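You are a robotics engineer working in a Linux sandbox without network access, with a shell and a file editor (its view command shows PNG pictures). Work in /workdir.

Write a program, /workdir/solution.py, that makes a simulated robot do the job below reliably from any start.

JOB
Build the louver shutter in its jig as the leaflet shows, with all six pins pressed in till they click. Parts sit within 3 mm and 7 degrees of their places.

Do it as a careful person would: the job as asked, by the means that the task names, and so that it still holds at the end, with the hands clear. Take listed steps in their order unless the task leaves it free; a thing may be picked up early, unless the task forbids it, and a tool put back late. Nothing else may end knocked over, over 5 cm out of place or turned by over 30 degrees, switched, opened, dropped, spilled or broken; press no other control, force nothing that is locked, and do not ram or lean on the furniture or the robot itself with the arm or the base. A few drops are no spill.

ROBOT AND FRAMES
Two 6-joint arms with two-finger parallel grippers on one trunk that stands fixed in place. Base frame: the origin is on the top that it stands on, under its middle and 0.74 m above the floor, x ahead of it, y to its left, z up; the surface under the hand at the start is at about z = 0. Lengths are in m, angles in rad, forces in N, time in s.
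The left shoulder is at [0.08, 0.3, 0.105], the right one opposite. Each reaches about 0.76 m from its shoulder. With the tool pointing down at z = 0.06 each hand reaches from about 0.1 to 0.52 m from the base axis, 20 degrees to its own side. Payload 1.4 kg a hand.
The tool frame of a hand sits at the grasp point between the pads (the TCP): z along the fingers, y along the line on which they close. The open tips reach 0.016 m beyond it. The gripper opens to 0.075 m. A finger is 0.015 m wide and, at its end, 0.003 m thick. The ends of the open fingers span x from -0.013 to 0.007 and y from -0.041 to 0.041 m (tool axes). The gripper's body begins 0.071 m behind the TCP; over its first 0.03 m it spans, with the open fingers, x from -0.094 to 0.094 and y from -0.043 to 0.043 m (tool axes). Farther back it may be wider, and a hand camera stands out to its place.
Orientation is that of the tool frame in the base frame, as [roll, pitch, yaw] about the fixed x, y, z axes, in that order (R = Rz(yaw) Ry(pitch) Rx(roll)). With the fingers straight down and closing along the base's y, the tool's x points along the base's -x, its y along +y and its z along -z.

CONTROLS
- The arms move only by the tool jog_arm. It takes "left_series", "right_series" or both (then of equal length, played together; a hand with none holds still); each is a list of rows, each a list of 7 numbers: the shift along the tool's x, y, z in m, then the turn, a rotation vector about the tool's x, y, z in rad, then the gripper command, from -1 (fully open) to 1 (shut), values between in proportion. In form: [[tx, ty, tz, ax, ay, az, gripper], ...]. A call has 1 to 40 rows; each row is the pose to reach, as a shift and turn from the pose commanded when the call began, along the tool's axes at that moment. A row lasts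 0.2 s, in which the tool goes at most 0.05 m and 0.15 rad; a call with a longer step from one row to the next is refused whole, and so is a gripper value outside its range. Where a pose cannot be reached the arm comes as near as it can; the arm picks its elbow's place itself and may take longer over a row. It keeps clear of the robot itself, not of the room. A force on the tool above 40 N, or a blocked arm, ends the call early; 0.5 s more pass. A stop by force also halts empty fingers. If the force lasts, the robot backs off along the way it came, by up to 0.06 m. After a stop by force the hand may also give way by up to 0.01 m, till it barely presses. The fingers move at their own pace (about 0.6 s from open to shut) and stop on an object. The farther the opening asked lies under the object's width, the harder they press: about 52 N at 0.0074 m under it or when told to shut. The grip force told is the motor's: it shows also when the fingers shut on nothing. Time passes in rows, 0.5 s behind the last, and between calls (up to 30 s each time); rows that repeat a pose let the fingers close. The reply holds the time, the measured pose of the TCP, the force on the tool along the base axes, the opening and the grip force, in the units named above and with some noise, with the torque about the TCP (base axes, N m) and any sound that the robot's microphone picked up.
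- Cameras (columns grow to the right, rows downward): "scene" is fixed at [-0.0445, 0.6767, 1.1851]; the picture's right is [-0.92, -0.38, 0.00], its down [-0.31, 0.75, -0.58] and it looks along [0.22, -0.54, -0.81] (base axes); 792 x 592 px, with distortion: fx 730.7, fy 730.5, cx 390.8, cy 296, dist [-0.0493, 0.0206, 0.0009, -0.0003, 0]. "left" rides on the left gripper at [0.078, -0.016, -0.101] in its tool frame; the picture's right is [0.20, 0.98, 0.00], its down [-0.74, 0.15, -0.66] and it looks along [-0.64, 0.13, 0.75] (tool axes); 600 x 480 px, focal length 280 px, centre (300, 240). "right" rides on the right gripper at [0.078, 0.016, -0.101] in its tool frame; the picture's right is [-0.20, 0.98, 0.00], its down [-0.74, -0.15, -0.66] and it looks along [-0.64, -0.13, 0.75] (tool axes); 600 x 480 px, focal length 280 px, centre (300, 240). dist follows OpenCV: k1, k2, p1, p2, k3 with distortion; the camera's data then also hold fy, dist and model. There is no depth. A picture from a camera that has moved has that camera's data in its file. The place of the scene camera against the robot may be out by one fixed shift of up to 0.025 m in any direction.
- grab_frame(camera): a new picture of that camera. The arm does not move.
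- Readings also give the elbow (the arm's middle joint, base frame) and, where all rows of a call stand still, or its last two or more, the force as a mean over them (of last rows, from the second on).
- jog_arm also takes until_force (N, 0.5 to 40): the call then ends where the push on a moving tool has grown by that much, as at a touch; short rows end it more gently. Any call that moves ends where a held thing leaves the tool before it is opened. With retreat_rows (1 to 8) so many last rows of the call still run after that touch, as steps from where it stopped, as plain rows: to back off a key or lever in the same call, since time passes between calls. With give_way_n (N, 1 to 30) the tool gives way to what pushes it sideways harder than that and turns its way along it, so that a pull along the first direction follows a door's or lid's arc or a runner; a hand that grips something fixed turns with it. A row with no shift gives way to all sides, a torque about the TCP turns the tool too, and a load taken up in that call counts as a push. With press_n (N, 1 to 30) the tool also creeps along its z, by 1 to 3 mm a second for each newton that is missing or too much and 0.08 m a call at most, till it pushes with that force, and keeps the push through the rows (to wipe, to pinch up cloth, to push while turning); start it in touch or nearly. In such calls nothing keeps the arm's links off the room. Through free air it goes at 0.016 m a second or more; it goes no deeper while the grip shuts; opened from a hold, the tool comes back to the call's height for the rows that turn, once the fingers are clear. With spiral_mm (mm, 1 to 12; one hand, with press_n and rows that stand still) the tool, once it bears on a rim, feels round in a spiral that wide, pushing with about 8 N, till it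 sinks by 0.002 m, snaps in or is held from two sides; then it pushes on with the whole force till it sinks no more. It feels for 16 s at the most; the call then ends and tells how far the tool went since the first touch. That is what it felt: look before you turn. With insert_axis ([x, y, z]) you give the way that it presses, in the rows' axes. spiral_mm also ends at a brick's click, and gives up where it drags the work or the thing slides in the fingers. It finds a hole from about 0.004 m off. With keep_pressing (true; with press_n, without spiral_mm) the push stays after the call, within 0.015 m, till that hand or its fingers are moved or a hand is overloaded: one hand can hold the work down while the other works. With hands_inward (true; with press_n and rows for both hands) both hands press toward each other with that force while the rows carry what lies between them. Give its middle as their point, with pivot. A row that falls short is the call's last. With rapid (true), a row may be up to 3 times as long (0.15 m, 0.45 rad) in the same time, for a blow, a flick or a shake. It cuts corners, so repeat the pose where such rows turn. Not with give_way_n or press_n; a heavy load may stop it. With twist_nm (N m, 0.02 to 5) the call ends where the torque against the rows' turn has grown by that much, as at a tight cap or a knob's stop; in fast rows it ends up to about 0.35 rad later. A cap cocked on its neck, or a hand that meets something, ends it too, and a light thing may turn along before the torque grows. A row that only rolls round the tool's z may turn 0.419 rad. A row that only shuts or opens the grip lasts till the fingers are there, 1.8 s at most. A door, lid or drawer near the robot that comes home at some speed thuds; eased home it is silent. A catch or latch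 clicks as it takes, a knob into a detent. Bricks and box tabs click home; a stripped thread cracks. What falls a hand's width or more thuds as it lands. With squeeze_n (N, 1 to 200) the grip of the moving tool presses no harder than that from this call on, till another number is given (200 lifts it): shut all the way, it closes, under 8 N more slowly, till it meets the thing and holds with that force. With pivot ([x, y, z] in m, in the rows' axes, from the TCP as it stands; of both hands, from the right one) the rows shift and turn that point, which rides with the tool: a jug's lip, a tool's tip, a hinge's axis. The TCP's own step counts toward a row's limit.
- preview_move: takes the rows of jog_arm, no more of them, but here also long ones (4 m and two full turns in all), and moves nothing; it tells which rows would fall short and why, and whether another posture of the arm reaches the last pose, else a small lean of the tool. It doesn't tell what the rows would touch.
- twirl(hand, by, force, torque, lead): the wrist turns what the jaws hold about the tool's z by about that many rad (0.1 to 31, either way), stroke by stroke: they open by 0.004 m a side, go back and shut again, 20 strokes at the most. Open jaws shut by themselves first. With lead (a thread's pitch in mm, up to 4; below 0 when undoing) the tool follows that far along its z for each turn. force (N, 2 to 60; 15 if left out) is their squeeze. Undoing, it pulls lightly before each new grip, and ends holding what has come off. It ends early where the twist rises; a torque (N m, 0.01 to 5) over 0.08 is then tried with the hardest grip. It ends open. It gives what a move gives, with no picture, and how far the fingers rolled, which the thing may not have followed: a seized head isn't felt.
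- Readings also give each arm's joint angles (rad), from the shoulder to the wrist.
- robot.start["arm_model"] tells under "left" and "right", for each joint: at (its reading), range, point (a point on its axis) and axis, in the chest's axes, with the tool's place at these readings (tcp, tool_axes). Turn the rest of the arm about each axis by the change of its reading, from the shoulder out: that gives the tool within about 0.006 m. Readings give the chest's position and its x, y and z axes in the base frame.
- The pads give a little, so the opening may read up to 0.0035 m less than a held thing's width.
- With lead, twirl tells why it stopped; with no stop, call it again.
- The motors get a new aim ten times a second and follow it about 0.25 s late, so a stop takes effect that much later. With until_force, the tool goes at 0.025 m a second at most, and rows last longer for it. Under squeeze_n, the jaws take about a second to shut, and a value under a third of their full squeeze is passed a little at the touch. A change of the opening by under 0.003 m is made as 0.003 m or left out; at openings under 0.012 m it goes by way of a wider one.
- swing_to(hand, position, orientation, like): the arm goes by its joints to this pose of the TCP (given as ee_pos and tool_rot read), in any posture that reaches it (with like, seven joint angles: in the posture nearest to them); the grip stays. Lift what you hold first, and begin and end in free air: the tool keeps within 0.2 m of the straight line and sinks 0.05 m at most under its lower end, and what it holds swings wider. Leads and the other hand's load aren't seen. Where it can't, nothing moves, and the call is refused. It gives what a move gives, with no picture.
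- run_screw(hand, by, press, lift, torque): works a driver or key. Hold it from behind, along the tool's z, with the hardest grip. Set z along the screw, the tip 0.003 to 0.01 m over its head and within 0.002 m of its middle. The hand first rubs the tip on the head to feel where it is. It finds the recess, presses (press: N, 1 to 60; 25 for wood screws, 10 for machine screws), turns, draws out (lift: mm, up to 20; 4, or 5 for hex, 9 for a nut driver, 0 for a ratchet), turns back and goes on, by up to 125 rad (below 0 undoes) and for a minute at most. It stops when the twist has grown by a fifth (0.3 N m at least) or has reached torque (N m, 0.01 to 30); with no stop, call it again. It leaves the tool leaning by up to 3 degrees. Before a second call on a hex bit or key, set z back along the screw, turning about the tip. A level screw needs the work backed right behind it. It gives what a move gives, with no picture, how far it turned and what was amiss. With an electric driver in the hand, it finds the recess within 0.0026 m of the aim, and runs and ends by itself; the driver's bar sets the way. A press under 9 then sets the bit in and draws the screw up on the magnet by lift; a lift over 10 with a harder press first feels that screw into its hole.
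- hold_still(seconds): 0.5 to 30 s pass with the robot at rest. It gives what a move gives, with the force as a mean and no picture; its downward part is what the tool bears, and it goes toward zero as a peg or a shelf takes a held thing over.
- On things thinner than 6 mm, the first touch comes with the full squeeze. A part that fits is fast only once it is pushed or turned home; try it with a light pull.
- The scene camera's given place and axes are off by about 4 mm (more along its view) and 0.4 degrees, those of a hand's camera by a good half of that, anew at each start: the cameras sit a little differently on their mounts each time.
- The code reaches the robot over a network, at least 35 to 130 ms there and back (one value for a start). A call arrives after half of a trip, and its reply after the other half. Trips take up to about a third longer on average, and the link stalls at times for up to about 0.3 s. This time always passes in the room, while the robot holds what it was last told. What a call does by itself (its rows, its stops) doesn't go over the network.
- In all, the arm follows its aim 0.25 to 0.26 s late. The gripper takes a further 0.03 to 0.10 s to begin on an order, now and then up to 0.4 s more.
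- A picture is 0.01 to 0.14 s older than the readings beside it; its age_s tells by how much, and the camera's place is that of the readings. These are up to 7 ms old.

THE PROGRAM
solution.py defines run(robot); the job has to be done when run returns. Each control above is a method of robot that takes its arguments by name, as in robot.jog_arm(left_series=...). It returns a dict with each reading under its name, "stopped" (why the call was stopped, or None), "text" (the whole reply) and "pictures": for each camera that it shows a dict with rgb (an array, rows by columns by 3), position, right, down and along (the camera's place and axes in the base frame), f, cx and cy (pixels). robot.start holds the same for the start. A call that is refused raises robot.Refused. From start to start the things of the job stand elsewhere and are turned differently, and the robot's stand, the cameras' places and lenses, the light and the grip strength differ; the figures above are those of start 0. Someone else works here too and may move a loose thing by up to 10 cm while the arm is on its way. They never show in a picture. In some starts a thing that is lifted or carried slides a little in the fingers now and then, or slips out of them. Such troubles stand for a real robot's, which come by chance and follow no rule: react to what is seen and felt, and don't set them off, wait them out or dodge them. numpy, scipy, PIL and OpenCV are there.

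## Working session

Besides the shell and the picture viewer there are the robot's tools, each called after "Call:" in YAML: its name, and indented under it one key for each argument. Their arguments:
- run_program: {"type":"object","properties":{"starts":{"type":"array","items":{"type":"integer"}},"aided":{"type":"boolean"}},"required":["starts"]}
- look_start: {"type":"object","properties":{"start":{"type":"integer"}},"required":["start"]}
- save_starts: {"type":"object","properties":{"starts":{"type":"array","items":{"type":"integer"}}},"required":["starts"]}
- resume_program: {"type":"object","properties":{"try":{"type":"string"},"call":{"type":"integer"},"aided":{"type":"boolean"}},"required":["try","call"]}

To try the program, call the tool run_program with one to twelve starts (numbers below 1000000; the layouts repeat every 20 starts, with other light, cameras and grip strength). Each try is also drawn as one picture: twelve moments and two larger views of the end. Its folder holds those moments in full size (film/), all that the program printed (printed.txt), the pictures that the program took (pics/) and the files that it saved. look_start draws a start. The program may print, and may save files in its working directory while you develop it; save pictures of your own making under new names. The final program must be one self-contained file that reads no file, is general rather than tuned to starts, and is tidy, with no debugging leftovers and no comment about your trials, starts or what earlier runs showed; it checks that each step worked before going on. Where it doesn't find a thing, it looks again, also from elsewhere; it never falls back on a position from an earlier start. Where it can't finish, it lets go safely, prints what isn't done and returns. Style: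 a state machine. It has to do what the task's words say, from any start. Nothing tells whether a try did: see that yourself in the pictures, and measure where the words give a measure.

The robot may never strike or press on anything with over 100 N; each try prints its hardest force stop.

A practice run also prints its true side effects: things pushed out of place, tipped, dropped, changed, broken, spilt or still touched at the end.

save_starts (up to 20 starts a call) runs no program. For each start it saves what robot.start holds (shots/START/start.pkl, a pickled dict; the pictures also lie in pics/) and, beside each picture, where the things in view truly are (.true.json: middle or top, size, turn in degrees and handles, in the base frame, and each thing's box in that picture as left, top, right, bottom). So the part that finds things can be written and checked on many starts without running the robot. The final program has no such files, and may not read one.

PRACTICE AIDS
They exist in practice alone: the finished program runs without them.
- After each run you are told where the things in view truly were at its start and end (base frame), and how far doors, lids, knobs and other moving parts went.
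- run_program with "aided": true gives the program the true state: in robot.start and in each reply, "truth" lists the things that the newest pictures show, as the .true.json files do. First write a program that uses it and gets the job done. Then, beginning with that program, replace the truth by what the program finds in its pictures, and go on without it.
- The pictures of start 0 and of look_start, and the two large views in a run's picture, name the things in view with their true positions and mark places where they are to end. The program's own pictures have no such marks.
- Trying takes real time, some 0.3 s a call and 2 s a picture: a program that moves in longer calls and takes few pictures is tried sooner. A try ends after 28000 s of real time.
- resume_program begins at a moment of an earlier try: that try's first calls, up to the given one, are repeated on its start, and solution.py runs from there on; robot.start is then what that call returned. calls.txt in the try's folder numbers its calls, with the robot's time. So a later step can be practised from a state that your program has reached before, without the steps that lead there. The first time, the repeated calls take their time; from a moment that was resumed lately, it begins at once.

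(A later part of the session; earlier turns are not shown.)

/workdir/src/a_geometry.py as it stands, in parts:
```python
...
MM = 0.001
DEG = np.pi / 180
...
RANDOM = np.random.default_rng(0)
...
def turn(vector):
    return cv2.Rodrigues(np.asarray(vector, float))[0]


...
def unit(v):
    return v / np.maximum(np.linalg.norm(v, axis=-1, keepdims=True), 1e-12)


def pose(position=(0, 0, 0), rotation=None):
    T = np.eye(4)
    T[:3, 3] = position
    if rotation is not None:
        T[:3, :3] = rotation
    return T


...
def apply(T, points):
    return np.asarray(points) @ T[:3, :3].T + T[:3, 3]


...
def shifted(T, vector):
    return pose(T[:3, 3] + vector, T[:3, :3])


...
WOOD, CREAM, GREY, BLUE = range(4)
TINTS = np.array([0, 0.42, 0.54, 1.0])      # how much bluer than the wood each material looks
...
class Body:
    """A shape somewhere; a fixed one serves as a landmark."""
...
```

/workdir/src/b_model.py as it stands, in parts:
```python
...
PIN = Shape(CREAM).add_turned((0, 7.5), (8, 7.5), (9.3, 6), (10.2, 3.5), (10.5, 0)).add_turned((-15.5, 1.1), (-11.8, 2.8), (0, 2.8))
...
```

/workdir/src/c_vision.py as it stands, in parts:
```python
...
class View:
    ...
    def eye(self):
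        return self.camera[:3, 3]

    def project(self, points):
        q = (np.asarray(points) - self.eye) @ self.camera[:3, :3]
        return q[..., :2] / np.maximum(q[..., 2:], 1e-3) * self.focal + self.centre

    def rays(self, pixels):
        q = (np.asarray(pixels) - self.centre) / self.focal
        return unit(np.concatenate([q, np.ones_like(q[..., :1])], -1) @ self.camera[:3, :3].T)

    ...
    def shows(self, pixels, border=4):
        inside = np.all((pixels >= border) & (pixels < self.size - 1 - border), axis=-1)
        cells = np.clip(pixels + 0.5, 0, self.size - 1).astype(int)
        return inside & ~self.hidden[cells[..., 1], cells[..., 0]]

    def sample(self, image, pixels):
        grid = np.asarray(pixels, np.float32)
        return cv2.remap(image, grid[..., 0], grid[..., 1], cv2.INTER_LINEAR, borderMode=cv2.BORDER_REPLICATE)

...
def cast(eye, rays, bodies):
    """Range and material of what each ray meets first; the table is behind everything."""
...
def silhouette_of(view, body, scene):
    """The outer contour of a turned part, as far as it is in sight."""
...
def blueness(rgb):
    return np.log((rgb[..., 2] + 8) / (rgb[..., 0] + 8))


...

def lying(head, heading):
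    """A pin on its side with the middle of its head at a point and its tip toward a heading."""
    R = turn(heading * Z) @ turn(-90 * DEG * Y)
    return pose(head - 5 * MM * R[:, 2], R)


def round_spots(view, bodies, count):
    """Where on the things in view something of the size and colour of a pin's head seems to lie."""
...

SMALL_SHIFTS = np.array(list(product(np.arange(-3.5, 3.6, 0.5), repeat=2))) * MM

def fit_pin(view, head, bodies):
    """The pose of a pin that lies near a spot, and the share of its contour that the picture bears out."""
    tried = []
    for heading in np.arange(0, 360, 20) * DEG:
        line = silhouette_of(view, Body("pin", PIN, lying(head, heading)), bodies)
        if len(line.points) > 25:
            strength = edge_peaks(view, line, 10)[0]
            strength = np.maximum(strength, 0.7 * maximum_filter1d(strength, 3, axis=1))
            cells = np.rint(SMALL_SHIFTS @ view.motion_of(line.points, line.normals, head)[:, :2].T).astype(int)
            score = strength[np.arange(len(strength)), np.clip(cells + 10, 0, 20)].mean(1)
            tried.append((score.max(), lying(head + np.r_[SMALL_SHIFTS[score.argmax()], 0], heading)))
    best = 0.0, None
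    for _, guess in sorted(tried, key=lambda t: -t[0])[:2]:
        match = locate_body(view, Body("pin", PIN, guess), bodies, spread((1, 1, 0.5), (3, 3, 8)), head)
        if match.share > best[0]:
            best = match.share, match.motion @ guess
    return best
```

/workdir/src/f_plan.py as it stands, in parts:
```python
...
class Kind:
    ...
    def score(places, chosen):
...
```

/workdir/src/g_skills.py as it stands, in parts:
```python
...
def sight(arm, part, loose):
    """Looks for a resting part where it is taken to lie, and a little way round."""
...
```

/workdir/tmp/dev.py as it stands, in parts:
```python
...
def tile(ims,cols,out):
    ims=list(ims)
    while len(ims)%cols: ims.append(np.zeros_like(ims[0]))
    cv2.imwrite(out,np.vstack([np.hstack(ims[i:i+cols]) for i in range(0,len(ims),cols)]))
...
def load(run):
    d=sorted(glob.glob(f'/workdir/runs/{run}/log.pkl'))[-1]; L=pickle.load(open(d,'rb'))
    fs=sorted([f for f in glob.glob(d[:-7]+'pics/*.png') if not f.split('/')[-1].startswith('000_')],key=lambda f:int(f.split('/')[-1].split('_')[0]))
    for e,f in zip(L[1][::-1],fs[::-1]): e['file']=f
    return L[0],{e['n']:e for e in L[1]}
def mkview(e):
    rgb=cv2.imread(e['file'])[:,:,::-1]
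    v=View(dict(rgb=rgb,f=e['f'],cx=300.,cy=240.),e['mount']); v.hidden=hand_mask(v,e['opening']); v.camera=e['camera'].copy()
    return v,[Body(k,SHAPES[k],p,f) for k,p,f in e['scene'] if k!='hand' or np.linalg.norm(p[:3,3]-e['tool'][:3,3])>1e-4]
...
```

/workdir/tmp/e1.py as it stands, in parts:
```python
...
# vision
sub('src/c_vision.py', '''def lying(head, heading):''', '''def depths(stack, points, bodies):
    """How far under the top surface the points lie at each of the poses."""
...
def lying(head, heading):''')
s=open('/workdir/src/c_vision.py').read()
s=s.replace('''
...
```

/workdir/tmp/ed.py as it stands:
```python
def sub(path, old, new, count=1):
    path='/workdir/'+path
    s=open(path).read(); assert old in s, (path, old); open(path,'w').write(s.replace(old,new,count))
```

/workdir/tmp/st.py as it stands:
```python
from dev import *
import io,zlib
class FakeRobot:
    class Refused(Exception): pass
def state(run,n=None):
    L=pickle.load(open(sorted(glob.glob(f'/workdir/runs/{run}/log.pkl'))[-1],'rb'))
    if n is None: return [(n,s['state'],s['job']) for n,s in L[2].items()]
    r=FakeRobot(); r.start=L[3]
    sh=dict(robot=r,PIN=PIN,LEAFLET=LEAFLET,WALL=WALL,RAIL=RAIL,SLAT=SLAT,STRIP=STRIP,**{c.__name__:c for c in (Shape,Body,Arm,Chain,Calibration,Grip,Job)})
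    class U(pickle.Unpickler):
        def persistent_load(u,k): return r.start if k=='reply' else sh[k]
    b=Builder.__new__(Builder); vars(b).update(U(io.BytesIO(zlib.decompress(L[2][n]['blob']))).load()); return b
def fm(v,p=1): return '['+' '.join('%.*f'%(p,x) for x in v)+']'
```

```bash
cd /workdir; cp -r src tmp/src_ctx7; cat tmp/dev.py tmp/z.py tmp/p1.py tmp/lg.sh; ls runs | tail -30 | tr '\n' ' '; for r in runs/022_*; do echo "== $r $(grep -m1 MODE $r/log.txt) $(tail -1 $r/printed.txt)"; grep RECOVER $r/log.txt | cut -d' ' -f1,5- | cut -c1-90; done
```

```text
import sys,glob,pickle,time
sys.path[:0]=['/workdir/src','/workdir/tmp']
for f in sorted(glob.glob('/workdir/src/[a-y]_*.py')): exec(compile(open(f).read(),f,'exec'))
np.set_printoptions(precision=3,suppress=True,linewidth=200)
def draw(view,lines,sc=2):
    im=cv2.resize(view.rgb[:,:,::-1].astype(np.uint8),None,fx=sc,fy=sc,interpolation=cv2.INTER_CUBIC)
    e=cv2.resize(cv2.morphologyEx(view.hidden.astype(np.uint8),cv2.MORPH_GRADIENT,np.ones((2,2))),None,fx=sc,fy=sc); im[e>0]=(0,200,200)
    for m in lines:
        if m.line is None: continue
        for p,w in zip(m.line.pixels,m.weight):
            cv2.circle(im,tuple(int(v) for v in ((p+.5)*sc-.5)*8),8,(0,255,0) if w>0.15 else (0,0,255),-1,cv2.LINE_AA,3)
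    return im[::-1,::-1].copy()
def tile(ims,cols,out):
    ims=list(ims)
    while len(ims)%cols: ims.append(np.zeros_like(ims[0]))
    cv2.imwrite(out,np.vstack([np.hstack(ims[i:i+cols]) for i in range(0,len(ims),cols)]))
SHAPES=dict(pin=PIN,hand=hand_shape(15),wall=WALL,jig=jig_shape(),frame=frame_shape(),leaflet=LEAFLET,rail=RAIL,slat=SLAT,strip=STRIP)
def load(run):
    d=sorted(glob.glob(f'/workdir/runs/{run}/log.pkl'))[-1]; L=pickle.load(open(d,'rb'))
    fs=sorted([f for f in glob.glob(d[:-7]+'pics/*.png') if not f.split('/')[-1].startswith('000_')],key=lambda f:int(f.split('/')[-1].split('_')[0]))
    for e,f in zip(L[1][::-1],fs[::-1]): e['file']=f
    return L[0],{e['n']:e for e in L[1]}
def mkview(e):
    rgb=cv2.imread(e['file'])[:,:,::-1]
    v=View(dict(rgb=rgb,f=e['f'],cx=300.,cy=240.),e['mount']); v.hidden=hand_mask(v,e['opening']); v.camera=e['camera'].copy()
    return v,[Body(k,SHAPES[k],p,f) for k,p,f in e['scene'] if k!='hand' or np.linalg.norm(p[:3,3]-e['tool'][:3,3])>1e-4]
def overlay(e,sc=1.5,kinds=None):
    v,S=mkview(e); B=[b for b in S if len(b.shape.edges) and (kinds is None or b.kind in kinds)]
    w=copy(v); w.hidden=v.hidden&False; ms=[]
    if B:
        line=outline_of(v,B,S)
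        if len(line.points): ms=[Match(line=line,weight=edge_peaks(v,line,1)[0].max(1))]
    im=draw(v,ms,sc)
    for b in S:
        if b.kind=='pin' and w.shows(v.project(b.pose[:3,3])) and (b.pose[:3,3]-v.eye)@v.camera[:3,2]>0.02:
            for p in silhouette_of(w,b,[]).pixels[::2]: cv2.circle(im,tuple(int(x) for x in ((v.size-1-p+.5)*sc-.5)*8),5,(255,0,255),-1,cv2.LINE_AA,3)
    cv2.putText(im,'%s %s'%(e['tag'],e['n']),(5,18),0,0.6,(0,255,255),2); return im
def md(g): return np.asarray(g) * np.r_[[1e3] * 3, [1 / DEG] * 3]
from dev import *
# z.py cols run:call ... : zoom on the pin nearest to the tool, with its believed outline
ims=[]
for a in sys.argv[2:]:
    run,ns=a.split(':'); L,V=load(run if '_' in run else '022_start'+run)
    for n in ns.split(','):
        e=V[int(n)]; v,S=mkview(e); P=min([b for b in S if b.kind=='pin'],key=lambda b:np.linalg.norm(b.pose[:3,3]-e['tool'][:3,3]))
        c=np.clip(v.size-1-v.project(P.pose[:3,3]),60,v.size-60); sc=3; im=overlay(e,sc,['pin']); x,y=(int(t*sc) for t in c); im=im[y-180:y+180,x-180:x+180].copy()
        cv2.putText(im,'%s %s %s'%(run[-2:],e['tag'][:10],n),(5,18),0,0.6,(0,255,255),2); ims.append(im)
tile(ims,int(sys.argv[1]),'a.png')
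from st import *
for run,n in (('1',106),('9',153),('9',360),('9',413),('7',229),('5',167),('9',170),('7',152),('1',134)):
    b=state('022_start'+run,n); g=b.holder; t=b.other(g); kind=KINDS['pin']
    print(run,n,g.side,g.grip.spot,'%.2f'%g.grip.cost,'in hand',fm(g.in_hand[:3,3]/MM),fm(g.in_hand[:3,2],2),'planned',fm(inverse(g.grip.pose)[:3,3]/MM),fm(inverse(g.grip.pose)[:3,2],2))
    relays=[(x.cost,x) for x in kind.basic_grips if x.spot in('sides','shank') and x.cost<0.45]
    for name,w in (('fit',fitting_grips(t,g.held,b.seat)),('relay',relays)):
        print('   ',name,[('%.2f'%c,'%.1f'%(max(room_between_hands(g,x.turned(s)) for s in kind.symmetries[::3])/MM)) for c,x in w])
for x in kind.basic_grips: print(x.spot,'%.2f'%x.cost,fm(inverse(x.pose)[:3,3]/MM),fm(inverse(x.pose)[:3,2],2),end=' | ')
#!/bin/bash
# lg.sh run from to : log lines between calls
awk -v a=$2 -v b=$3 '$1>=a && $1<=b' /workdir/runs/$1/log.txt | grep -v "${4:-orient ok\|CHOOSE}" | cut -c1-170
015_start10 015_start3 015_start6 016_start1 016_start2 017_start6 018_start1 019_start1 020_start0 020_start10 020_start3 020_start4 020_start6 020_start7 021_start2 021_start5 021_start6 021_start8 022_start0 022_start1 022_start11 022_start12 022_start14 022_start15 022_start2 022_start5 022_start6 022_start7 022_start8 022_start9 == runs/022_start0 0 MODE P the shutter is built
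39 strip 1 a strip is not where it was
296 pin 6 a pin is not where it was
324 pin 6 the left camera does not show the pin in the other hand
== runs/022_start1 0 MODE P not done: pin 6
38 strip 1 a strip is not where it was
44 strip 1 the strip 1 is not in its seat
111 pin 1 the part has to be taken anew
115 pin 1 a pin is not where it was
167 pin 2 the fingers do not have the pin as planned
203 pin 3 a pin is not where it was
216 pin 3 a pin is not where it was
233 pin 3 a pin is not where it was
245 pin 3 a pin is not where it was
380 pin 6 a pin is not where it was
393 pin 6 a pin is not where it was
406 pin 6 a pin is not where it was
418 pin 6 a pin is not where it was
431 pin 6 a pin is not where it was
442 pin 6 no hand gets at a pin
444 pin 6 no hand gets at a pin
446 pin 6 no hand gets at a pin
450 pin 6 a pin is not where it was
471 pin 6 the fingers do not have the pin as planned
489 pin 6 the left camera does not show the pin in the other hand
== runs/022_start11 0 MODE A the shutter is built
61 slat 1 a slat is not where it was
108 slat 5 a slat is not where it was
159 strip 1 a strip is not where it was
== runs/022_start12 0 MODE A not done: slat 5, strip 1
53 slat 1 a slat is not where it was
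76 slat 1 the slat does not enter its grooves
95 slat 1 a slat is not where it was
102 slat 1 the slat 1 is not in its seat
133 slat 5 a slat is not where it was
142 slat 5 a slat is not where it was
153 slat 5 the slat lies otherwise than planned for
159 slat 5 the slat lies otherwise than planned for
201 slat 5 a slat is not where it was
234 slat 5 the slat does not enter its grooves
244 slat 5 the slat does not enter its grooves
254 slat 5 the slat does not enter its grooves
265 slat 5 the slat does not enter its grooves
275 slat 5 the slat does not enter its grooves
282 slat 5 the part has to be taken anew
== runs/022_start14 0 MODE A the shutter is built
52 slat 1 a slat is not where it was
78 slat 1 the arm was stopped on its way
82 slat 1 the slat 1 is not in its seat
115 slat 5 a slat is not where it was
166 strip 1 a strip is not where it was
== runs/022_start15 0 MODE B not done: slat 9, slat 10, strip 1
53 slat 6 a slat is not where it was
85 slat 9 a slat is not where it was
113 slat 9 a slat is not where it was
119 slat 9 the slat 9 is not in its seat
140 slat 9 the slat does not go in
150 slat 9 the slat does not enter its grooves
160 slat 9 the slat does not enter its grooves
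170 slat 9 the slat does not enter its grooves
180 slat 9 the slat does not enter its grooves
187 slat 9 the part has to be taken anew
207 slat 9 the slat does not enter its grooves
218 slat 9 the slat does not enter its grooves
== runs/022_start2 0 MODE B not done: slat 10, strip 1
59 slat 6 a slat is not where it was
92 slat 9 a slat is not where it was
132 slat 10 the part has to be taken anew
142 slat 10 there is no place to put the slat down
149 slat 10 the part has to be taken anew
164 slat 10 the part has to be taken anew
179 slat 10 the part has to be taken anew
194 slat 10 the part has to be taken anew
209 slat 10 the part has to be taken anew
224 slat 10 the part has to be taken anew
239 slat 10 the part has to be taken anew
256 slat 10 the part has to be taken anew
271 slat 10 the part has to be taken anew
== runs/022_start5 0 MODE P not done: pin 6
115 pin 2 a pin is not where it was
179 pin 3 the fingers do not have the pin as planned
302 pin 6 a pin is not where it was
321 pin 6 the fingers do not have the pin as planned
325 pin 6 a pin is not where it was
338 pin 6 a pin is not where it was
354 pin 6 a pin is not where it was
366 pin 6 a pin is not where it was
377 pin 6 no hand gets at a pin
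381 pin 6 a pin is not where it was
397 pin 6 a pin is not where it was
413 pin 6 a pin is not where it was
423 pin 6 no hand gets at a pin
== runs/022_start6 0 MODE P not done: pin 5, pin 6
195 pin 4 a pin is not where it was
209 pin 4 a pin is not where it was
258 pin 5 a pin is not where it was
277 pin 5 the fingers do not have the pin as planned
281 pin 5 a pin is not where it was
301 pin 5 the fingers do not have the pin as planned
306 pin 5 a pin is not where it was
319 pin 5 a pin is not where it was
338 pin 5 the fingers do not have the pin as planned
345 pin 5 a pin is not where it was
360 pin 5 a pin is not where it was
370 pin 5 no hand gets at a pin
374 pin 5 a pin is not where it was
== runs/022_start7 0 MODE P the shutter is built
173 pin 3 the right camera does not show the pin in the other hand
191 pin 3 the picture does not show both the frame and the pin in the hand
196 pin 3 the picture does not show both the frame and the pin in the hand
203 pin 3 the part has to be taken anew
208 pin 3 a pin is not where it was
215 pin 3 a pin is not where it was
234 pin 3 the part has to be taken anew
238 pin 3 a pin is not where it was
285 pin 4 a pin is not where it was
300 pin 4 the fingers do not have the pin as planned
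305 pin 4 a pin is not where it was
407 pin 6 a pin is not where it was
== runs/022_start8 0 MODE B not done: slat 9, slat 10, strip 1
61 slat 6 a slat is not where it was
73 slat 6 the fingers do not have the slat as planned
77 slat 6 a slat is not where it was
111 slat 9 a slat is not where it was
126 slat 9 there is no place to put the slat down
134 slat 9 the part has to be taken anew
150 slat 9 the part has to be taken anew
161 slat 9 there is no place to put the slat down
169 slat 9 the part has to be taken anew
184 slat 9 the part has to be taken anew
200 slat 9 the part has to be taken anew
215 slat 9 the part has to be taken anew
230 slat 9 the part has to be taken anew
245 slat 9 the part has to be taken anew
== runs/022_start9 0 MODE P not done: pin 6
158 pin 3 the part has to be taken anew
181 pin 3 the fingers do not have the pin as planned
233 pin 4 a pin is not where it was
280 pin 4 the picture does not show both the frame and the pin in the hand
285 pin 4 the picture does not show both the frame and the pin in the hand
290 pin 4 the picture does not show both the frame and the pin in the hand
297 pin 4 the part has to be taken anew
302 pin 4 a pin is not where it was
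365 pin 5 the part has to be taken anew
401 pin 6 a pin is not where it was
418 pin 6 the part has to be taken anew
422 pin 6 a pin is not where it was
440 pin 6 the fingers do not have the pin as planned
447 pin 6 a pin is not where it was
459 pin 6 a pin is not where it was
472 pin 6 a pin is not where it was
485 pin 6 a pin is not where it was
501 pin 6 a pin is not where it was
```

```bash
cd /workdir/tmp; export OMP_NUM_THREADS=1; cat > e2.py <<'EOF'
from ed import sub
sub('src/c_vision.py','''def lying(head, heading):
    """A pin on its side with the middle of its head at a point and its tip toward a heading."""
    R = turn(heading * Z) @ turn(-90 * DEG * Y)
    return pose(head - 5 * MM * R[:, 2], R)
''','''def pin_poses(head):
    """The ways a pin can rest with its head near a point: on its side, leaning on its head's chamfer, or standing."""
    for rise, lower, step in ((0, 0, 20), (51, 1.3, 40), (90, 2, 360)):
        for heading in range(0, 360, step):
            R = turn(heading * DEG * Z) @ turn(-(90 + rise) * DEG * Y)
            yield pose(head - lower * MM * Z - 5 * MM * R[:, 2], R)
''')
sub('src/c_vision.py','''    for heading in np.arange(0, 360, 20) * DEG:
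        line = silhouette_of(view, Body("pin", PIN, lying(head, heading)), bodies)
''','''    for guess in pin_poses(head):
        line = silhouette_of(view, Body("pin", PIN, guess), bodies)
''')
sub('src/c_vision.py','''lying(head + np.r_[SMALL_SHIFTS[score.argmax()], 0], heading)))''','''shifted(guess, np.r_[SMALL_SHIFTS[score.argmax()], 0])))''')
EOF
python e2.py; cat > d1.py <<'EOF'
from dev import *
for r in (0,51,90):
    R=turn(-(90+r)*DEG*Y); p=(np.concatenate(PIN.hulls)-5*MM*Z)@R.T; print(r,p[:,2].min()/MM, R[:,2])
for run in sorted(glob.glob('/workdir/runs/02[0-2]_*')):
    try: L,V=load(run.split('/')[-1])
    except Exception as e: print(run,e); continue
    s=[(n,e['h'][0]) for n,e in V.items() if e['tag'].startswith('search') and any(k=='pin' for k,_,_ in e['scene'])]
    print(run,len(s),s[:14])
EOF
python d1.py
```

```text
0 -7.5 [-1.  0.  0.]
51 -7.117649980564 [-0.629  0.    -0.777]
90 -5.5 [-0.  0. -1.]
/workdir/runs/020_start0 0 []
/workdir/runs/020_start10 0 []
/workdir/runs/020_start3 list index out of range
/workdir/runs/020_start4 0 []
/workdir/runs/020_start6 0 []
/workdir/runs/020_start7 0 []
/workdir/runs/021_start2 0 []
/workdir/runs/021_start5 0 []
/workdir/runs/021_start6 0 []
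/workdir/runs/021_start8 0 []
/workdir/runs/022_start0 12 [(84, 'r'), (86, 'r'), (88, 'r'), (90, 'r'), (92, 'r'), (94, 'r'), (96, 'r'), (98, 'r'), (301, 'r'), (303, 'r'), (305, 'r'), (307, 'r')]
/workdir/runs/022_start1 52 [(81, 'r'), (83, 'r'), (85, 'r'), (87, 'r'), (89, 'r'), (91, 'r'), (93, 'r'), (95, 'r'), (120, 'r'), (122, 'r'), (124, 'r'), (126, 'r'), (208, 'r'), (210, 'r')]
/workdir/runs/022_start11 0 []
/workdir/runs/022_start12 0 []
/workdir/runs/022_start14 0 []
/workdir/runs/022_start15 0 []
/workdir/runs/022_start2 0 []
/workdir/runs/022_start5 44 [(65, 'r'), (67, 'r'), (69, 'r'), (71, 'r'), (73, 'r'), (75, 'r'), (77, 'r'), (79, 'r'), (120, 'r'), (122, 'r'), (124, 'r'), (126, 'r'), (307, 'r'), (309, 'r')]
/workdir/runs/022_start6 40 [(64, 'r'), (66, 'r'), (68, 'r'), (70, 'r'), (72, 'r'), (74, 'r'), (76, 'r'), (78, 'r'), (200, 'r'), (202, 'r'), (204, 'r'), (206, 'r'), (214, 'r'), (216, 'r')]
/workdir/runs/022_start7 15 [(65, 'r'), (67, 'r'), (69, 'r'), (71, 'r'), (73, 'r'), (75, 'r'), (77, 'r'), (79, 'r'), (213, 'r'), (220, 'r'), (242, 'r'), (244, 'r'), (246, 'r'), (248, 'r')]
/workdir/runs/022_start8 0 []
/workdir/runs/022_start9 36 [(67, 'r'), (69, 'r'), (71, 'r'), (73, 'r'), (75, 'r'), (77, 'r'), (79, 'r'), (81, 'r'), (238, 'r'), (240, 'r'), (242, 'r'), (244, 'r'), (306, 'l'), (308, 'l')]
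```

```bash
cd /workdir/tmp; export OMP_NUM_THREADS=1; sed -i 's/(51, 1.3, 40)/(51, 0.4, 40)/' ../src/c_vision.py; cat > d2.py <<'EOF'
from dev import *
def tint(view,P,S):
    pixels=np.array(list(product(range(8,600,12),range(8,480,12))),float); rays=view.rays(pixels); reach,mat=cast(view.eye,rays,S)
    ok=view.shows(pixels)&(reach<0.36)&(view.eye[2]+reach*rays[:,2]<0.05)
    ref=np.median((blueness(view.sample(view.rgb,pixels[None])[0])-TINTS[mat])[ok])
    inner=view.project(apply(P,(0,0,5*MM))+4*MM*unit(RANDOM.normal(size=(30,3))))
    c=view.sample(view.rgb,inner[None])[0]
    return np.median(blueness(c))-ref, np.median(c[:,1])
out={}
for s in sys.argv[1:]:
    L,V=load('022_start'+s); ns=[n for n,e in V.items() if e['tag'].startswith('search') and any(k=='pin' for k,_,_ in e['scene'])][:8]
    C=[]; t=time.time()
    for n in ns:
        v,S=mkview(V[n]); S=[b for b in S if b.kind not in('pin','hand')]
        for h in round_spots(v,S,12):
            share,P=fit_pin(v,h,S)
            if share>0.55: C.append((n,share,P,*tint(v,P,S),len(silhouette_of(v,Body('pin',PIN,P),S).points),np.linalg.norm(P[:3,3]-v.eye)))
    print('== start',s,'%.1f s/view'%((time.time()-t)/len(ns))); out[s]=C
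    G=[]
    for c in sorted(C,key=lambda c:-c[1]):
        h=apply(c[2],(0,0,5*MM))
        g=next((g for g in G if np.linalg.norm(apply(g[0][2],(0,0,5*MM))-h)<8*MM),None)
        if g is None: G.append([c])
        else: g.append(c)
    for g in G:
        if g[0][1]>0.62: print(np.round(apply(g[0][2],(0,0,5*MM))/MM).astype(int),' | '.join('%d %.2f n%d t%.2f h%.0f r%.0f'%(c[0],c[1],c[5],c[3],np.degrees(np.arctan2(-c[2][1,2],-c[2][0,2])),np.degrees(np.arcsin(-c[2][2,2]))) for c in g[:4]),len(g))
pickle.dump(out,open('cands%s.pkl'%sys.argv[1],'wb'))
EOF
(python d2.py 0 1 5 > o1.txt &  python d2.py 6 7 9 > o2.txt; wait); cat o1.txt o2.txt
```

```text
== start 0 1.3 s/view
[ 229 -369   19] 86 1.00 n34 t0.48 h167 r-0 | 92 0.95 n38 t0.41 h167 r0 2
[ 197 -471    7] 88 0.99 n71 t0.50 h-155 r2 | 86 0.96 n26 t0.35 h81 r51 | 98 0.91 n65 t0.50 h-153 r-3 | 92 0.87 n70 t0.48 h-156 r2 5
[ 170 -415   19] 86 0.97 n29 t0.32 h84 r50 | 92 0.96 n77 t0.49 h-144 r-1 | 84 0.92 n62 t0.50 h-145 r1 3
[ -64 -478    8] 94 0.94 n48 t0.50 h-22 r-1 | 90 0.80 n41 t0.47 h-24 r-1 | 84 0.79 n38 t0.48 h-22 r1 | 98 0.73 n44 t0.43 h-20 r1 4
[  91 -220   19] 96 0.83 n54 t0.50 h166 r-2 | 90 0.74 n34 t0.50 h-121 r51 | 86 0.65 n48 t0.47 h-41 r50 3
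[   8 -221   19] 90 0.81 n54 t0.51 h-44 r49 | 96 0.80 n55 t0.49 h-14 r0 2
== start 1 1.3 s/view
[ -37 -467    7] 81 1.00 n51 t0.49 h15 r-2 | 91 0.96 n49 t0.52 h15 r-2 2
[  28 -477    7] 95 0.86 n69 t0.49 h-29 r-1 | 91 0.85 n27 t0.48 h122 r51 | 85 0.73 n41 t0.50 h-23 r1 3
[ 101 -465    7] 83 0.84 n19 t0.39 h119 r-1 1
[ 228 -417   19] 85 0.82 n74 t0.48 h-74 r52 | 95 0.82 n48 t0.47 h-117 r49 2
[ 105 -447   19] 83 0.80 n30 t0.43 h75 r0 | 85 0.70 n37 t0.42 h-39 r52 | 95 0.66 n41 t0.48 h-177 r89 3
[ 218 -235   19] 89 0.79 n28 t0.35 h-161 r51 1
[ 181 -460    5] 85 0.75 n32 t0.50 h92 r89 | 95 0.67 n33 t0.46 h82 r0 2
[ 105 -451    7] 95 0.74 n27 t0.49 h124 r51 1
[  57 -422   32] 95 0.69 n34 t-0.01 h88 r0 1
[  60 -198   33] 93 0.64 n39 t-0.03 h85 r1 1
[ -57 -350   32] 87 0.62 n32 t-0.04 h93 r0 1
== start 5 1.3 s/view
[  21 -468    7] 79 1.00 n31 t0.35 h123 r51 | 71 0.94 n67 t0.48 h-3 r2 2
[  96 -439   20] 77 0.98 n66 t0.50 h6 r2 | 67 0.93 n67 t0.49 h1 r-4 | 71 0.85 n53 t0.50 h6 r-0 | 65 0.76 n29 t0.30 h3 r-0 4
[ 199 -220   20] 75 0.97 n60 t0.39 h-67 r2 | 69 0.89 n38 t0.48 h-61 r-1 | 67 0.85 n79 t0.52 h-64 r-2 3
[ 187 -441   20] 71 0.96 n46 t0.36 h144 r-2 | 77 0.76 n33 t0.46 h121 r51 2
[  88 -226   19] 75 0.91 n54 t0.40 h3 r0 1
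[ 215 -305   20] 67 0.76 n21 t0.49 h-121 r0 | 77 0.61 n31 t0.47 h-161 r51 | 69 0.59 n23 t0.45 h-128 r50 3
[  34 -394   20] 71 0.71 n20 t0.40 h-174 r-1 1
[  18 -394   20] 71 0.70 n20 t0.40 h-175 r-0 1
[ -58 -196   33] 75 0.70 n43 t0.03 h-178 r-0 1
[   2 -395   19] 71 0.65 n23 t0.27 h-1 r-0 1
[  66 -195   32] 75 0.62 n37 t0.01 h-40 r51 | 69 0.59 n29 t-0.05 h-123 r51 2
== start 6 1.0 s/view
[  71 -450   20] 66 1.00 n75 t0.49 h65 r4 | 64 0.92 n26 t0.32 h82 r51 2
[ 227 -418   19] 74 0.97 n34 t0.47 h84 r-0 | 70 0.88 n64 t0.50 h81 r-3 | 66 0.80 n41 t0.39 h82 r0 | 78 0.68 n28 t0.38 h62 r-1 4
[  74 -460    7] 64 0.95 n19 t0.32 h133 r-0 | 74 0.80 n30 t0.50 h63 r0 | 66 0.69 n39 t0.50 h61 r-1 3
[ -33 -441   20] 72 0.94 n47 t0.45 h61 r-2 | 68 0.87 n54 t0.34 h61 r-1 | 64 0.80 n25 t0.48 h75 r-0 3
[ 140 -484    7] 74 0.91 n43 t0.47 h-117 r-1 | 68 0.84 n38 t0.50 h-114 r0 | 66 0.84 n49 t0.49 h-116 r-1 3
[ 254 -349    7] 78 0.71 n28 t0.35 h-161 r51 | 74 0.61 n36 t0.49 h160 r51 2
[  84 -195   33] 64 0.63 n48 t-0.04 h-155 r50 1
[ -58 -386   31] 68 0.63 n39 t-0.04 h-120 r51 1
[ -57 -268   32] 72 0.63 n46 t0.03 h-92 r-0 1
[  60 -198   33] 76 0.62 n32 t-0.12 h85 r0 1
== start 7 1.3 s/view
[ 257 -311    7] 79 1.00 n32 t0.49 h-119 r1 | 75 0.89 n54 t0.52 h-118 r1 | 71 0.82 n40 t0.56 h-119 r1 3
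[ 122 -420   20] 67 0.96 n57 t0.48 h-54 r-1 | 71 0.94 n31 t0.47 h116 r51 | 65 0.80 n25 t0.29 h42 r0 3
[   5 -436   19] 69 0.94 n36 t0.28 h78 r52 | 71 0.93 n46 t0.42 h28 r1 | 73 0.90 n52 t0.48 h23 r-2 3
[ 157 -443   19] 71 0.91 n32 t0.38 h17 r0 | 67 0.78 n46 t0.50 h42 r50 2
[ 110 -229   20] 79 0.90 n39 t0.31 h-92 r-1 | 65 0.72 n46 t0.52 h-114 r51 2
[ 162 -446    7] 67 0.88 n25 t0.49 h40 r49 1
[ 243 -350    7] 67 0.81 n21 t0.49 h-157 r51 | 65 0.57 n21 t0.47 h-121 r-0 | 75 0.56 n27 t0.52 h-96 r0 3
[  57 -422   32] 67 0.75 n52 t0.01 h91 r-1 1
[ 234 -352   19] 75 0.74 n46 t0.51 h-163 r52 | 67 0.71 n55 t0.44 h-12 r88 | 65 0.69 n32 t0.43 h126 r52 3
== start 9 1.2 s/view
[ -13 -435   20] 79 1.00 n56 t0.51 h-76 r-2 | 69 0.94 n50 t0.50 h-79 r-2 | 77 0.87 n30 t0.37 h101 r0 3
[  97 -269   20] 75 0.97 n61 t0.57 h-64 r1 | 67 0.94 n54 t0.50 h-63 r-2 2
[ -51 -467    7] 73 0.96 n47 t0.46 h159 r1 | 77 0.90 n49 t0.46 h158 r1 | 79 0.85 n59 t0.51 h160 r-1 | 69 0.79 n47 t0.49 h160 r-1 4
[ 159 -447   19] 79 0.93 n28 t0.46 h160 r51 | 69 0.78 n23 t0.49 h-160 r51 | 71 0.74 n50 t0.44 h116 r50 3
[ 163 -454    7] 71 0.90 n29 t0.46 h86 r53 1
[ 190 -236   20] 67 0.83 n66 t0.47 h98 r-2 | 75 0.83 n23 t0.38 h-81 r0 2
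[ -55 -422   32] 79 0.79 n42 t0.01 h89 r-1 1
[ 268 -278    7] 81 0.74 n42 t0.48 h-118 r52 | 71 0.67 n39 t0.45 h-159 r51 2
[  55 -420   31] 69 0.72 n29 t-0.01 h83 r52 | 79 0.57 n46 t0.01 h102 r-0 2
[ -58 -344   31] 77 0.70 n44 t-0.04 h-116 r52 1
[  54 -349   30] 67 0.63 n29 t-0.02 h-161 r89 1
[   8 -390   19] 73 0.62 n32 t-0.12 h-163 r51 1
```

```bash
cd /workdir/tmp; export OMP_NUM_THREADS=1; cat > d3.py <<'EOF'
from dev import *
# d3.py cols start:call:x,y,z ... crops about a world point
ims=[]; cache={}
for a in sys.argv[2:]:
    s,ns,p=a.split(':'); p=np.array(list(map(float,p.split(','))))*MM
    if s not in cache: cache[s]=load(s if '_' in s else '022_start'+s)[1]
    for n in ns.split(','):
        v,S=mkview(cache[s][int(n)]); c=np.clip(v.project(p),32,v.size-33).astype(int)
        im=cv2.resize(v.rgb[c[1]-32:c[1]+32,c[0]-32:c[0]+32,::-1][::-1,::-1].astype(np.uint8),None,fx=3,fy=3,interpolation=cv2.INTER_CUBIC)
        cv2.putText(im,'%s:%s %d,%d'%(s[-2:],n,p[0]*1e3,p[1]*1e3),(3,12),0,0.42,(0,0,255),1); ims.append(im)
tile(ims,int(sys.argv[1]),'a.png')
EOF
rm -f a.png; python d3.py 8 0:88,86,98:197,-471,7 0:94,90:-64,-478,8 0:96,90,86:91,-220,19 0:90,96:8,-221,19 1:85,95:228,-417,19 1:83,85,95:105,-447,19 1:89:218,-235,19 1:85,95:181,-460,5 5:67,77:215,-305,20 6:64,66,74:71,-450,20 6:78,74:254,-349,7 7:67,71:157,-443,19 7:75,67,65:234,-352,19 9:79,69,71:159,-447,19 9:81,71:268,-278,7 7:79,65:110,-229,20 7:79,75:257,-311,7 5:71:26,-394,20
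```

```text
(no output)
```

View /workdir/tmp/a.png

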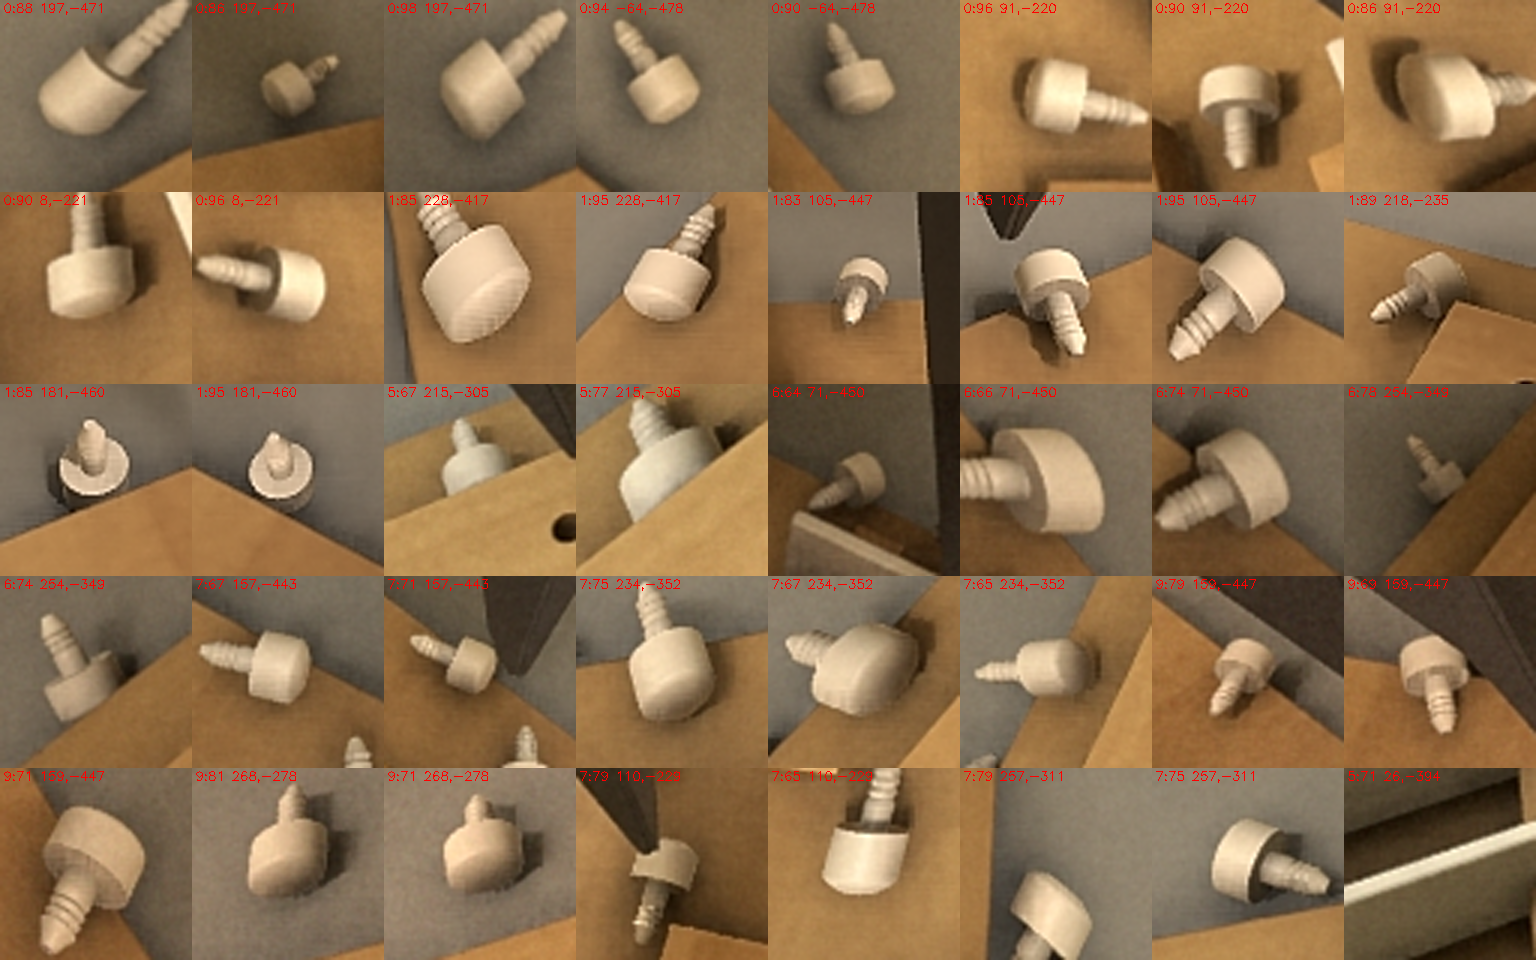

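```bash
cd /workdir/tmp; export OMP_NUM_THREADS=1; sed -e 's/im=cv2.resize(v.rgb\[c\[1\]-32:c\[1\]+32,c\[0\]-32:c\[0\]+32,::-1\]\[::-1,::-1\].astype(np.uint8)/T=blueness(cv2.GaussianBlur(v.rgb,None,0.7))[c[1]-32:c[1]+32,c[0]-32:c[0]+32]; print(s,n,np.percentile(T,[3,25,50,75,97]).round(2),T[30:34,30:34].mean().round(2)); im=cv2.resize(cv2.applyColorMap(np.clip((T+1.1)*200,0,255).astype(np.uint8),cv2.COLORMAP_TURBO)[::-1,::-1]/' d3.py > d4.py; rm -f a.png; python d4.py 8 0:88,86,98:197,-471,7 0:94,90:-64,-478,8 0:96,90,86:91,-220,19 0:90,96:8,-221,19 1:85,95:228,-417,19 1:83,85,95:105,-447,19 1:89:218,-235,19 1:85,95:181,-460,5 5:67,77:215,-305,20 6:64,66,74:71,-450,20 6:78,74:254,-349,7 7:67,71:157,-443,19 7:75,67,65:234,-352,19 9:79,69,71:159,-447,19 9:81,71:268,-278,7 7:79,65:110,-229,20 7:79,75:257,-311,7 5:71:26,-394,20 | awk 'NR%3==1'
```

```text
0 88 [-0.85 -0.37 -0.32 -0.3  -0.28] -0.35
0 94 [-0.46 -0.38 -0.36 -0.33 -0.31] -0.39
0 90 [-1.21 -0.86 -0.84 -0.81 -0.32] -0.42
0 96 [-0.84 -0.81 -0.8  -0.77 -0.3 ] -0.26
1 83 [-0.93 -0.82 -0.5  -0.29 -0.27] -0.36
1 89 [-0.91 -0.85 -0.79 -0.3  -0.23] -0.52
5 67 [-0.75 -0.72 -0.7  -0.43 -0.15] -0.34
6 66 [-0.9  -0.49 -0.37 -0.33 -0.3 ] -0.36
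6 74 [-0.87 -0.83 -0.34 -0.3  -0.28] -0.42
7 75 [-0.8  -0.77 -0.54 -0.25 -0.21] -0.3
9 79 [-0.98 -0.92 -0.58 -0.43 -0.33] -0.49
9 81 [-0.55 -0.37 -0.33 -0.32 -0.31] -0.44
7 65 [-0.81 -0.77 -0.75 -0.72 -0.27] -0.22
5 71 [-1.06 -0.69 -0.52 -0.49 -0.21] -0.22
```

View /workdir/tmp/a.png

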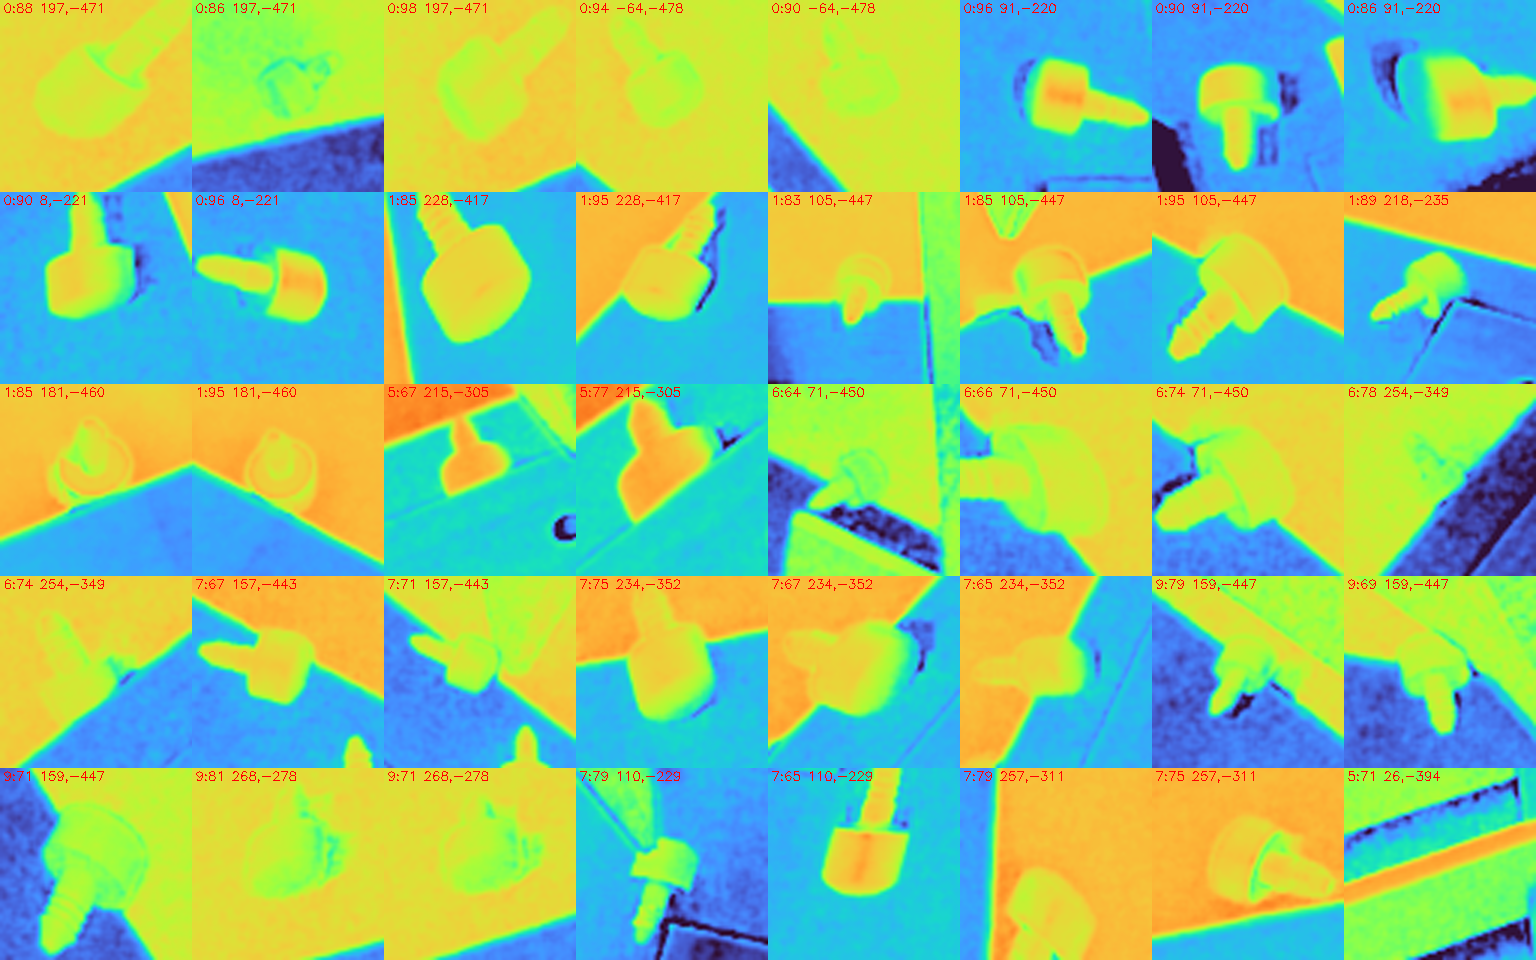

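```bash
cd /workdir/tmp; export OMP_NUM_THREADS=1; cat > e2.py <<'EOF'
from ed import sub
s=open('/workdir/src/c_vision.py').read()
i=s.index('SMALL_SHIFTS =')
s=s[:i]+'''class Closeup(View):
    """The surroundings of a spot in a view, at half a millimetre a pixel.

    Its cream is 1 where something pale shows that the bodies don't account for, -1 where not, and 0 where it can't be told."""

    HALF = 60

    def __init__(self, view, spot, bodies):
        distance, ahead = np.linalg.norm(spot - view.eye), unit(spot - view.eye)
        right = unit(np.cross(view.camera[:3, 1], ahead))
        blank = dict(rgb=np.zeros((2 * self.HALF, 2 * self.HALF, 3)), f=distance / (0.5 * MM), cx=self.HALF, cy=self.HALF)
        super().__init__(blank, pose(view.eye, np.c_[right, np.cross(ahead, right), ahead]))
        rays = self.rays(np.indices(self.size).T)
        pixels = view.project(view.eye + rays)
        self.rgb = cv2.GaussianBlur(view.sample(view.rgb, pixels), None, 0.8)
        reach, expected = (a.reshape(self.size) for a in cast(view.eye, rays.reshape(-1, 3), bodies))
        table, pale, hidden = (cv2.dilate(np.uint8(mask), np.ones((5, 5))) > 0
                               for mask in (expected == GREY, expected == CREAM, ~view.shows(pixels, 1)))
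        tint, light = blueness(self.rgb), np.log(self.rgb[..., 1] + 8)
        cream = np.zeros(self.size)
        if np.mean(~hidden) > 0.2:
            cream = (0.25 - np.abs(tint - np.median((tint - TINTS[expected])[~hidden]) - 0.5)) / 0.1
            if np.any(table & ~hidden):
                bare = ~hidden & (table if np.sum(~hidden & (expected == GREY)) < 50 else expected == GREY)
                unlike = np.maximum(light - np.median(light[bare]), 0) / 0.12 + np.maximum(np.median(tint[bare]) - tint, 0) / 0.06
                cream[table] = np.minimum(cream, unlike - 1)[table]
        self.told = np.float32(~hidden & ~pale & (reach > distance - 3 * MM)) * min(0.16 / distance, 1)
        self.cream = np.float32(np.clip(cream, -1, 1)) * self.told

    def support_for(self, guess, shifts):
        """For each shift of a pin: how much of it shows as cream, less the cream round it, and how much is in sight."""
        mask = np.zeros(self.size, np.uint8)
        for hull in PIN.hulls:
            cv2.fillConvexPoly(mask, cv2.convexHull(np.int32(8 * self.project(apply(guess, hull)))), 1, shift=3)
        cells = np.rint(self.project(guess[:3, 3] + shifts) - self.project(guess[:3, 3])).astype(int).clip(-12, 12) + 12
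        inside, rim = (np.float32(a[12:-12, 12:-12]) / mask.sum() for a in (mask, cv2.dilate(mask, np.ones((13, 13))) - mask))
        on, around, told = (cv2.matchTemplate(image, pattern, cv2.TM_CCORR)[cells[:, 1], cells[:, 0]]
                            for image, pattern in ((self.cream, inside), (np.maximum(self.cream, 0), rim), (self.told, inside)))
        return on - around, told


SMALL_SHIFTS = np.array(list(product(np.arange(-4, 4.1, 0.5), np.arange(-4, 4.1, 0.5), [0]))) * MM


def fit_pin(views, head, bodies):
    """The pose of a pin near a spot that the views bear out best, how well they do, and how much of it they show."""
    closeups = [Closeup(view, head, bodies) for view in views if view.shows(view.project(head)) and np.linalg.norm(head - view.eye) < 0.36]
    best = -np.inf, None, 0.0
    for guess in pin_poses(head) if closeups else ():
        cream, told = np.sum([closeup.support_for(guess, SMALL_SHIFTS) for closeup in closeups], 0)
        score = cream / (told + 0.2) - 0.05 * (guess[2, 2] < -0.5)
        if score.max() > best[0]:
            best = score.max(), shifted(guess, SMALL_SHIFTS[score.argmax()]), told[score.argmax()]
    return best
'''
open('/workdir/src/c_vision.py','w').write(s)
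EOF
python e2.py; cat > d2.py <<'EOF'
from dev import *
def head(P): return apply(P,(0,0,5*MM))
def desc(P): return '%s h%.0f r%.0f'%(np.round(head(P)/MM).astype(int),np.degrees(np.arctan2(-P[1,2],-P[0,2])),np.degrees(np.arcsin(np.clip(-P[2,2],-1,1))))
for s in sys.argv[1:]:
    L,V=load('022_start'+s); ns=[n for n,e in V.items() if e['tag'].startswith('search') and any(k=='pin' for k,_,_ in e['scene'])][:8]
    C=[]; t=time.time(); views=[mkview(V[n])[0] for n in ns]; S=[b for b in mkview(V[ns[0]])[1] if b.kind not in('pin','hand')]
    for n,v in zip(ns,views):
        for h in round_spots(v,S,12):
            sc,P,told=fit_pin([v],h,S)
            if sc>0.1: C.append((n,sc,P,told,fit_pin(views,h,S)))
    print('== start',s,'%.1f s/view'%((time.time()-t)/len(ns)))
    G=[]
    for c in sorted(C,key=lambda c:-c[4][0]):
        g=next((g for g in G if np.linalg.norm(head(g[0][2])-head(c[2]))<8*MM),None)
        if g is None: G.append([c])
        else: g.append(c)
    for g in G:
        J=g[0][4]; print('%.2f %.1f'%(J[0],J[2]),desc(J[1]),' :: ',' | '.join('%d %.2f %.1f %s'%(c[0],c[1],c[3],desc(c[2]).split(']')[1]) for c in g[:4]),len(g))
EOF
(python d2.py 0 1 5 > o1.txt &  python d2.py 6 7 9 > o2.txt; wait); cat o1.txt o2.txt
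```

```text
Traceback (most recent call last):
  File "/workdir/tmp/d2.py", line 9, in <module>
    sc,P,told=fit_pin([v],h,S)
              ~~~~~~~^^^^^^^^^
  File "/workdir/src/c_vision.py", line 473, in fit_pin
    cream, told = np.sum([closeup.support_for(guess, SMALL_SHIFTS) for closeup in closeups], 0)
                          ~~~~~~~~~~~~~~~~~~~^^^^^^^^^^^^^^^^^^^^^
  File "/workdir/src/c_vision.py", line 460, in support_for
    on, around, told = (cv2.matchTemplate(image, pattern, cv2.TM_CCORR)[cells[:, 1], cells[:, 0]]
    ^^^^^^^^^^^^^^^^
  File "/workdir/src/c_vision.py", line 460, in <genexpr>
    on, around, told = (cv2.matchTemplate(image, pattern, cv2.TM_CCORR)[cells[:, 1], cells[:, 0]]
                        ~~~~~~~~~~~~~~~~~^^^^^^^^^^^^^^^^^^^^^^^^^^^^^^
cv2.error: OpenCV(4.12.0) /io/opencv/modules/imgproc/src/templmatch.cpp:1168: error: (-215:Assertion failed) (depth == CV_8U || depth == CV_32F) && type == _templ.type() && _img.dims() <= 2 in function 'matchTemplate'

Traceback (most recent call last):
  File "/workdir/tmp/d2.py", line 9, in <module>
    sc,P,told=fit_pin([v],h,S)
              ~~~~~~~^^^^^^^^^
  File "/workdir/src/c_vision.py", line 473, in fit_pin
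    cream, told = np.sum([closeup.support_for(guess, SMALL_SHIFTS) for closeup in closeups], 0)
                          ~~~~~~~~~~~~~~~~~~~^^^^^^^^^^^^^^^^^^^^^
  File "/workdir/src/c_vision.py", line 460, in support_for
    on, around, told = (cv2.matchTemplate(image, pattern, cv2.TM_CCORR)[cells[:, 1], cells[:, 0]]
    ^^^^^^^^^^^^^^^^
  File "/workdir/src/c_vision.py", line 460, in <genexpr>
    on, around, told = (cv2.matchTemplate(image, pattern, cv2.TM_CCORR)[cells[:, 1], cells[:, 0]]
                        ~~~~~~~~~~~~~~~~~^^^^^^^^^^^^^^^^^^^^^^^^^^^^^^
cv2.error: OpenCV(4.12.0) /io/opencv/modules/imgproc/src/templmatch.cpp:1168: error: (-215:Assertion failed) (depth == CV_8U || depth == CV_32F) && type == _templ.type() && _img.dims() <= 2 in function 'matchTemplate'
```

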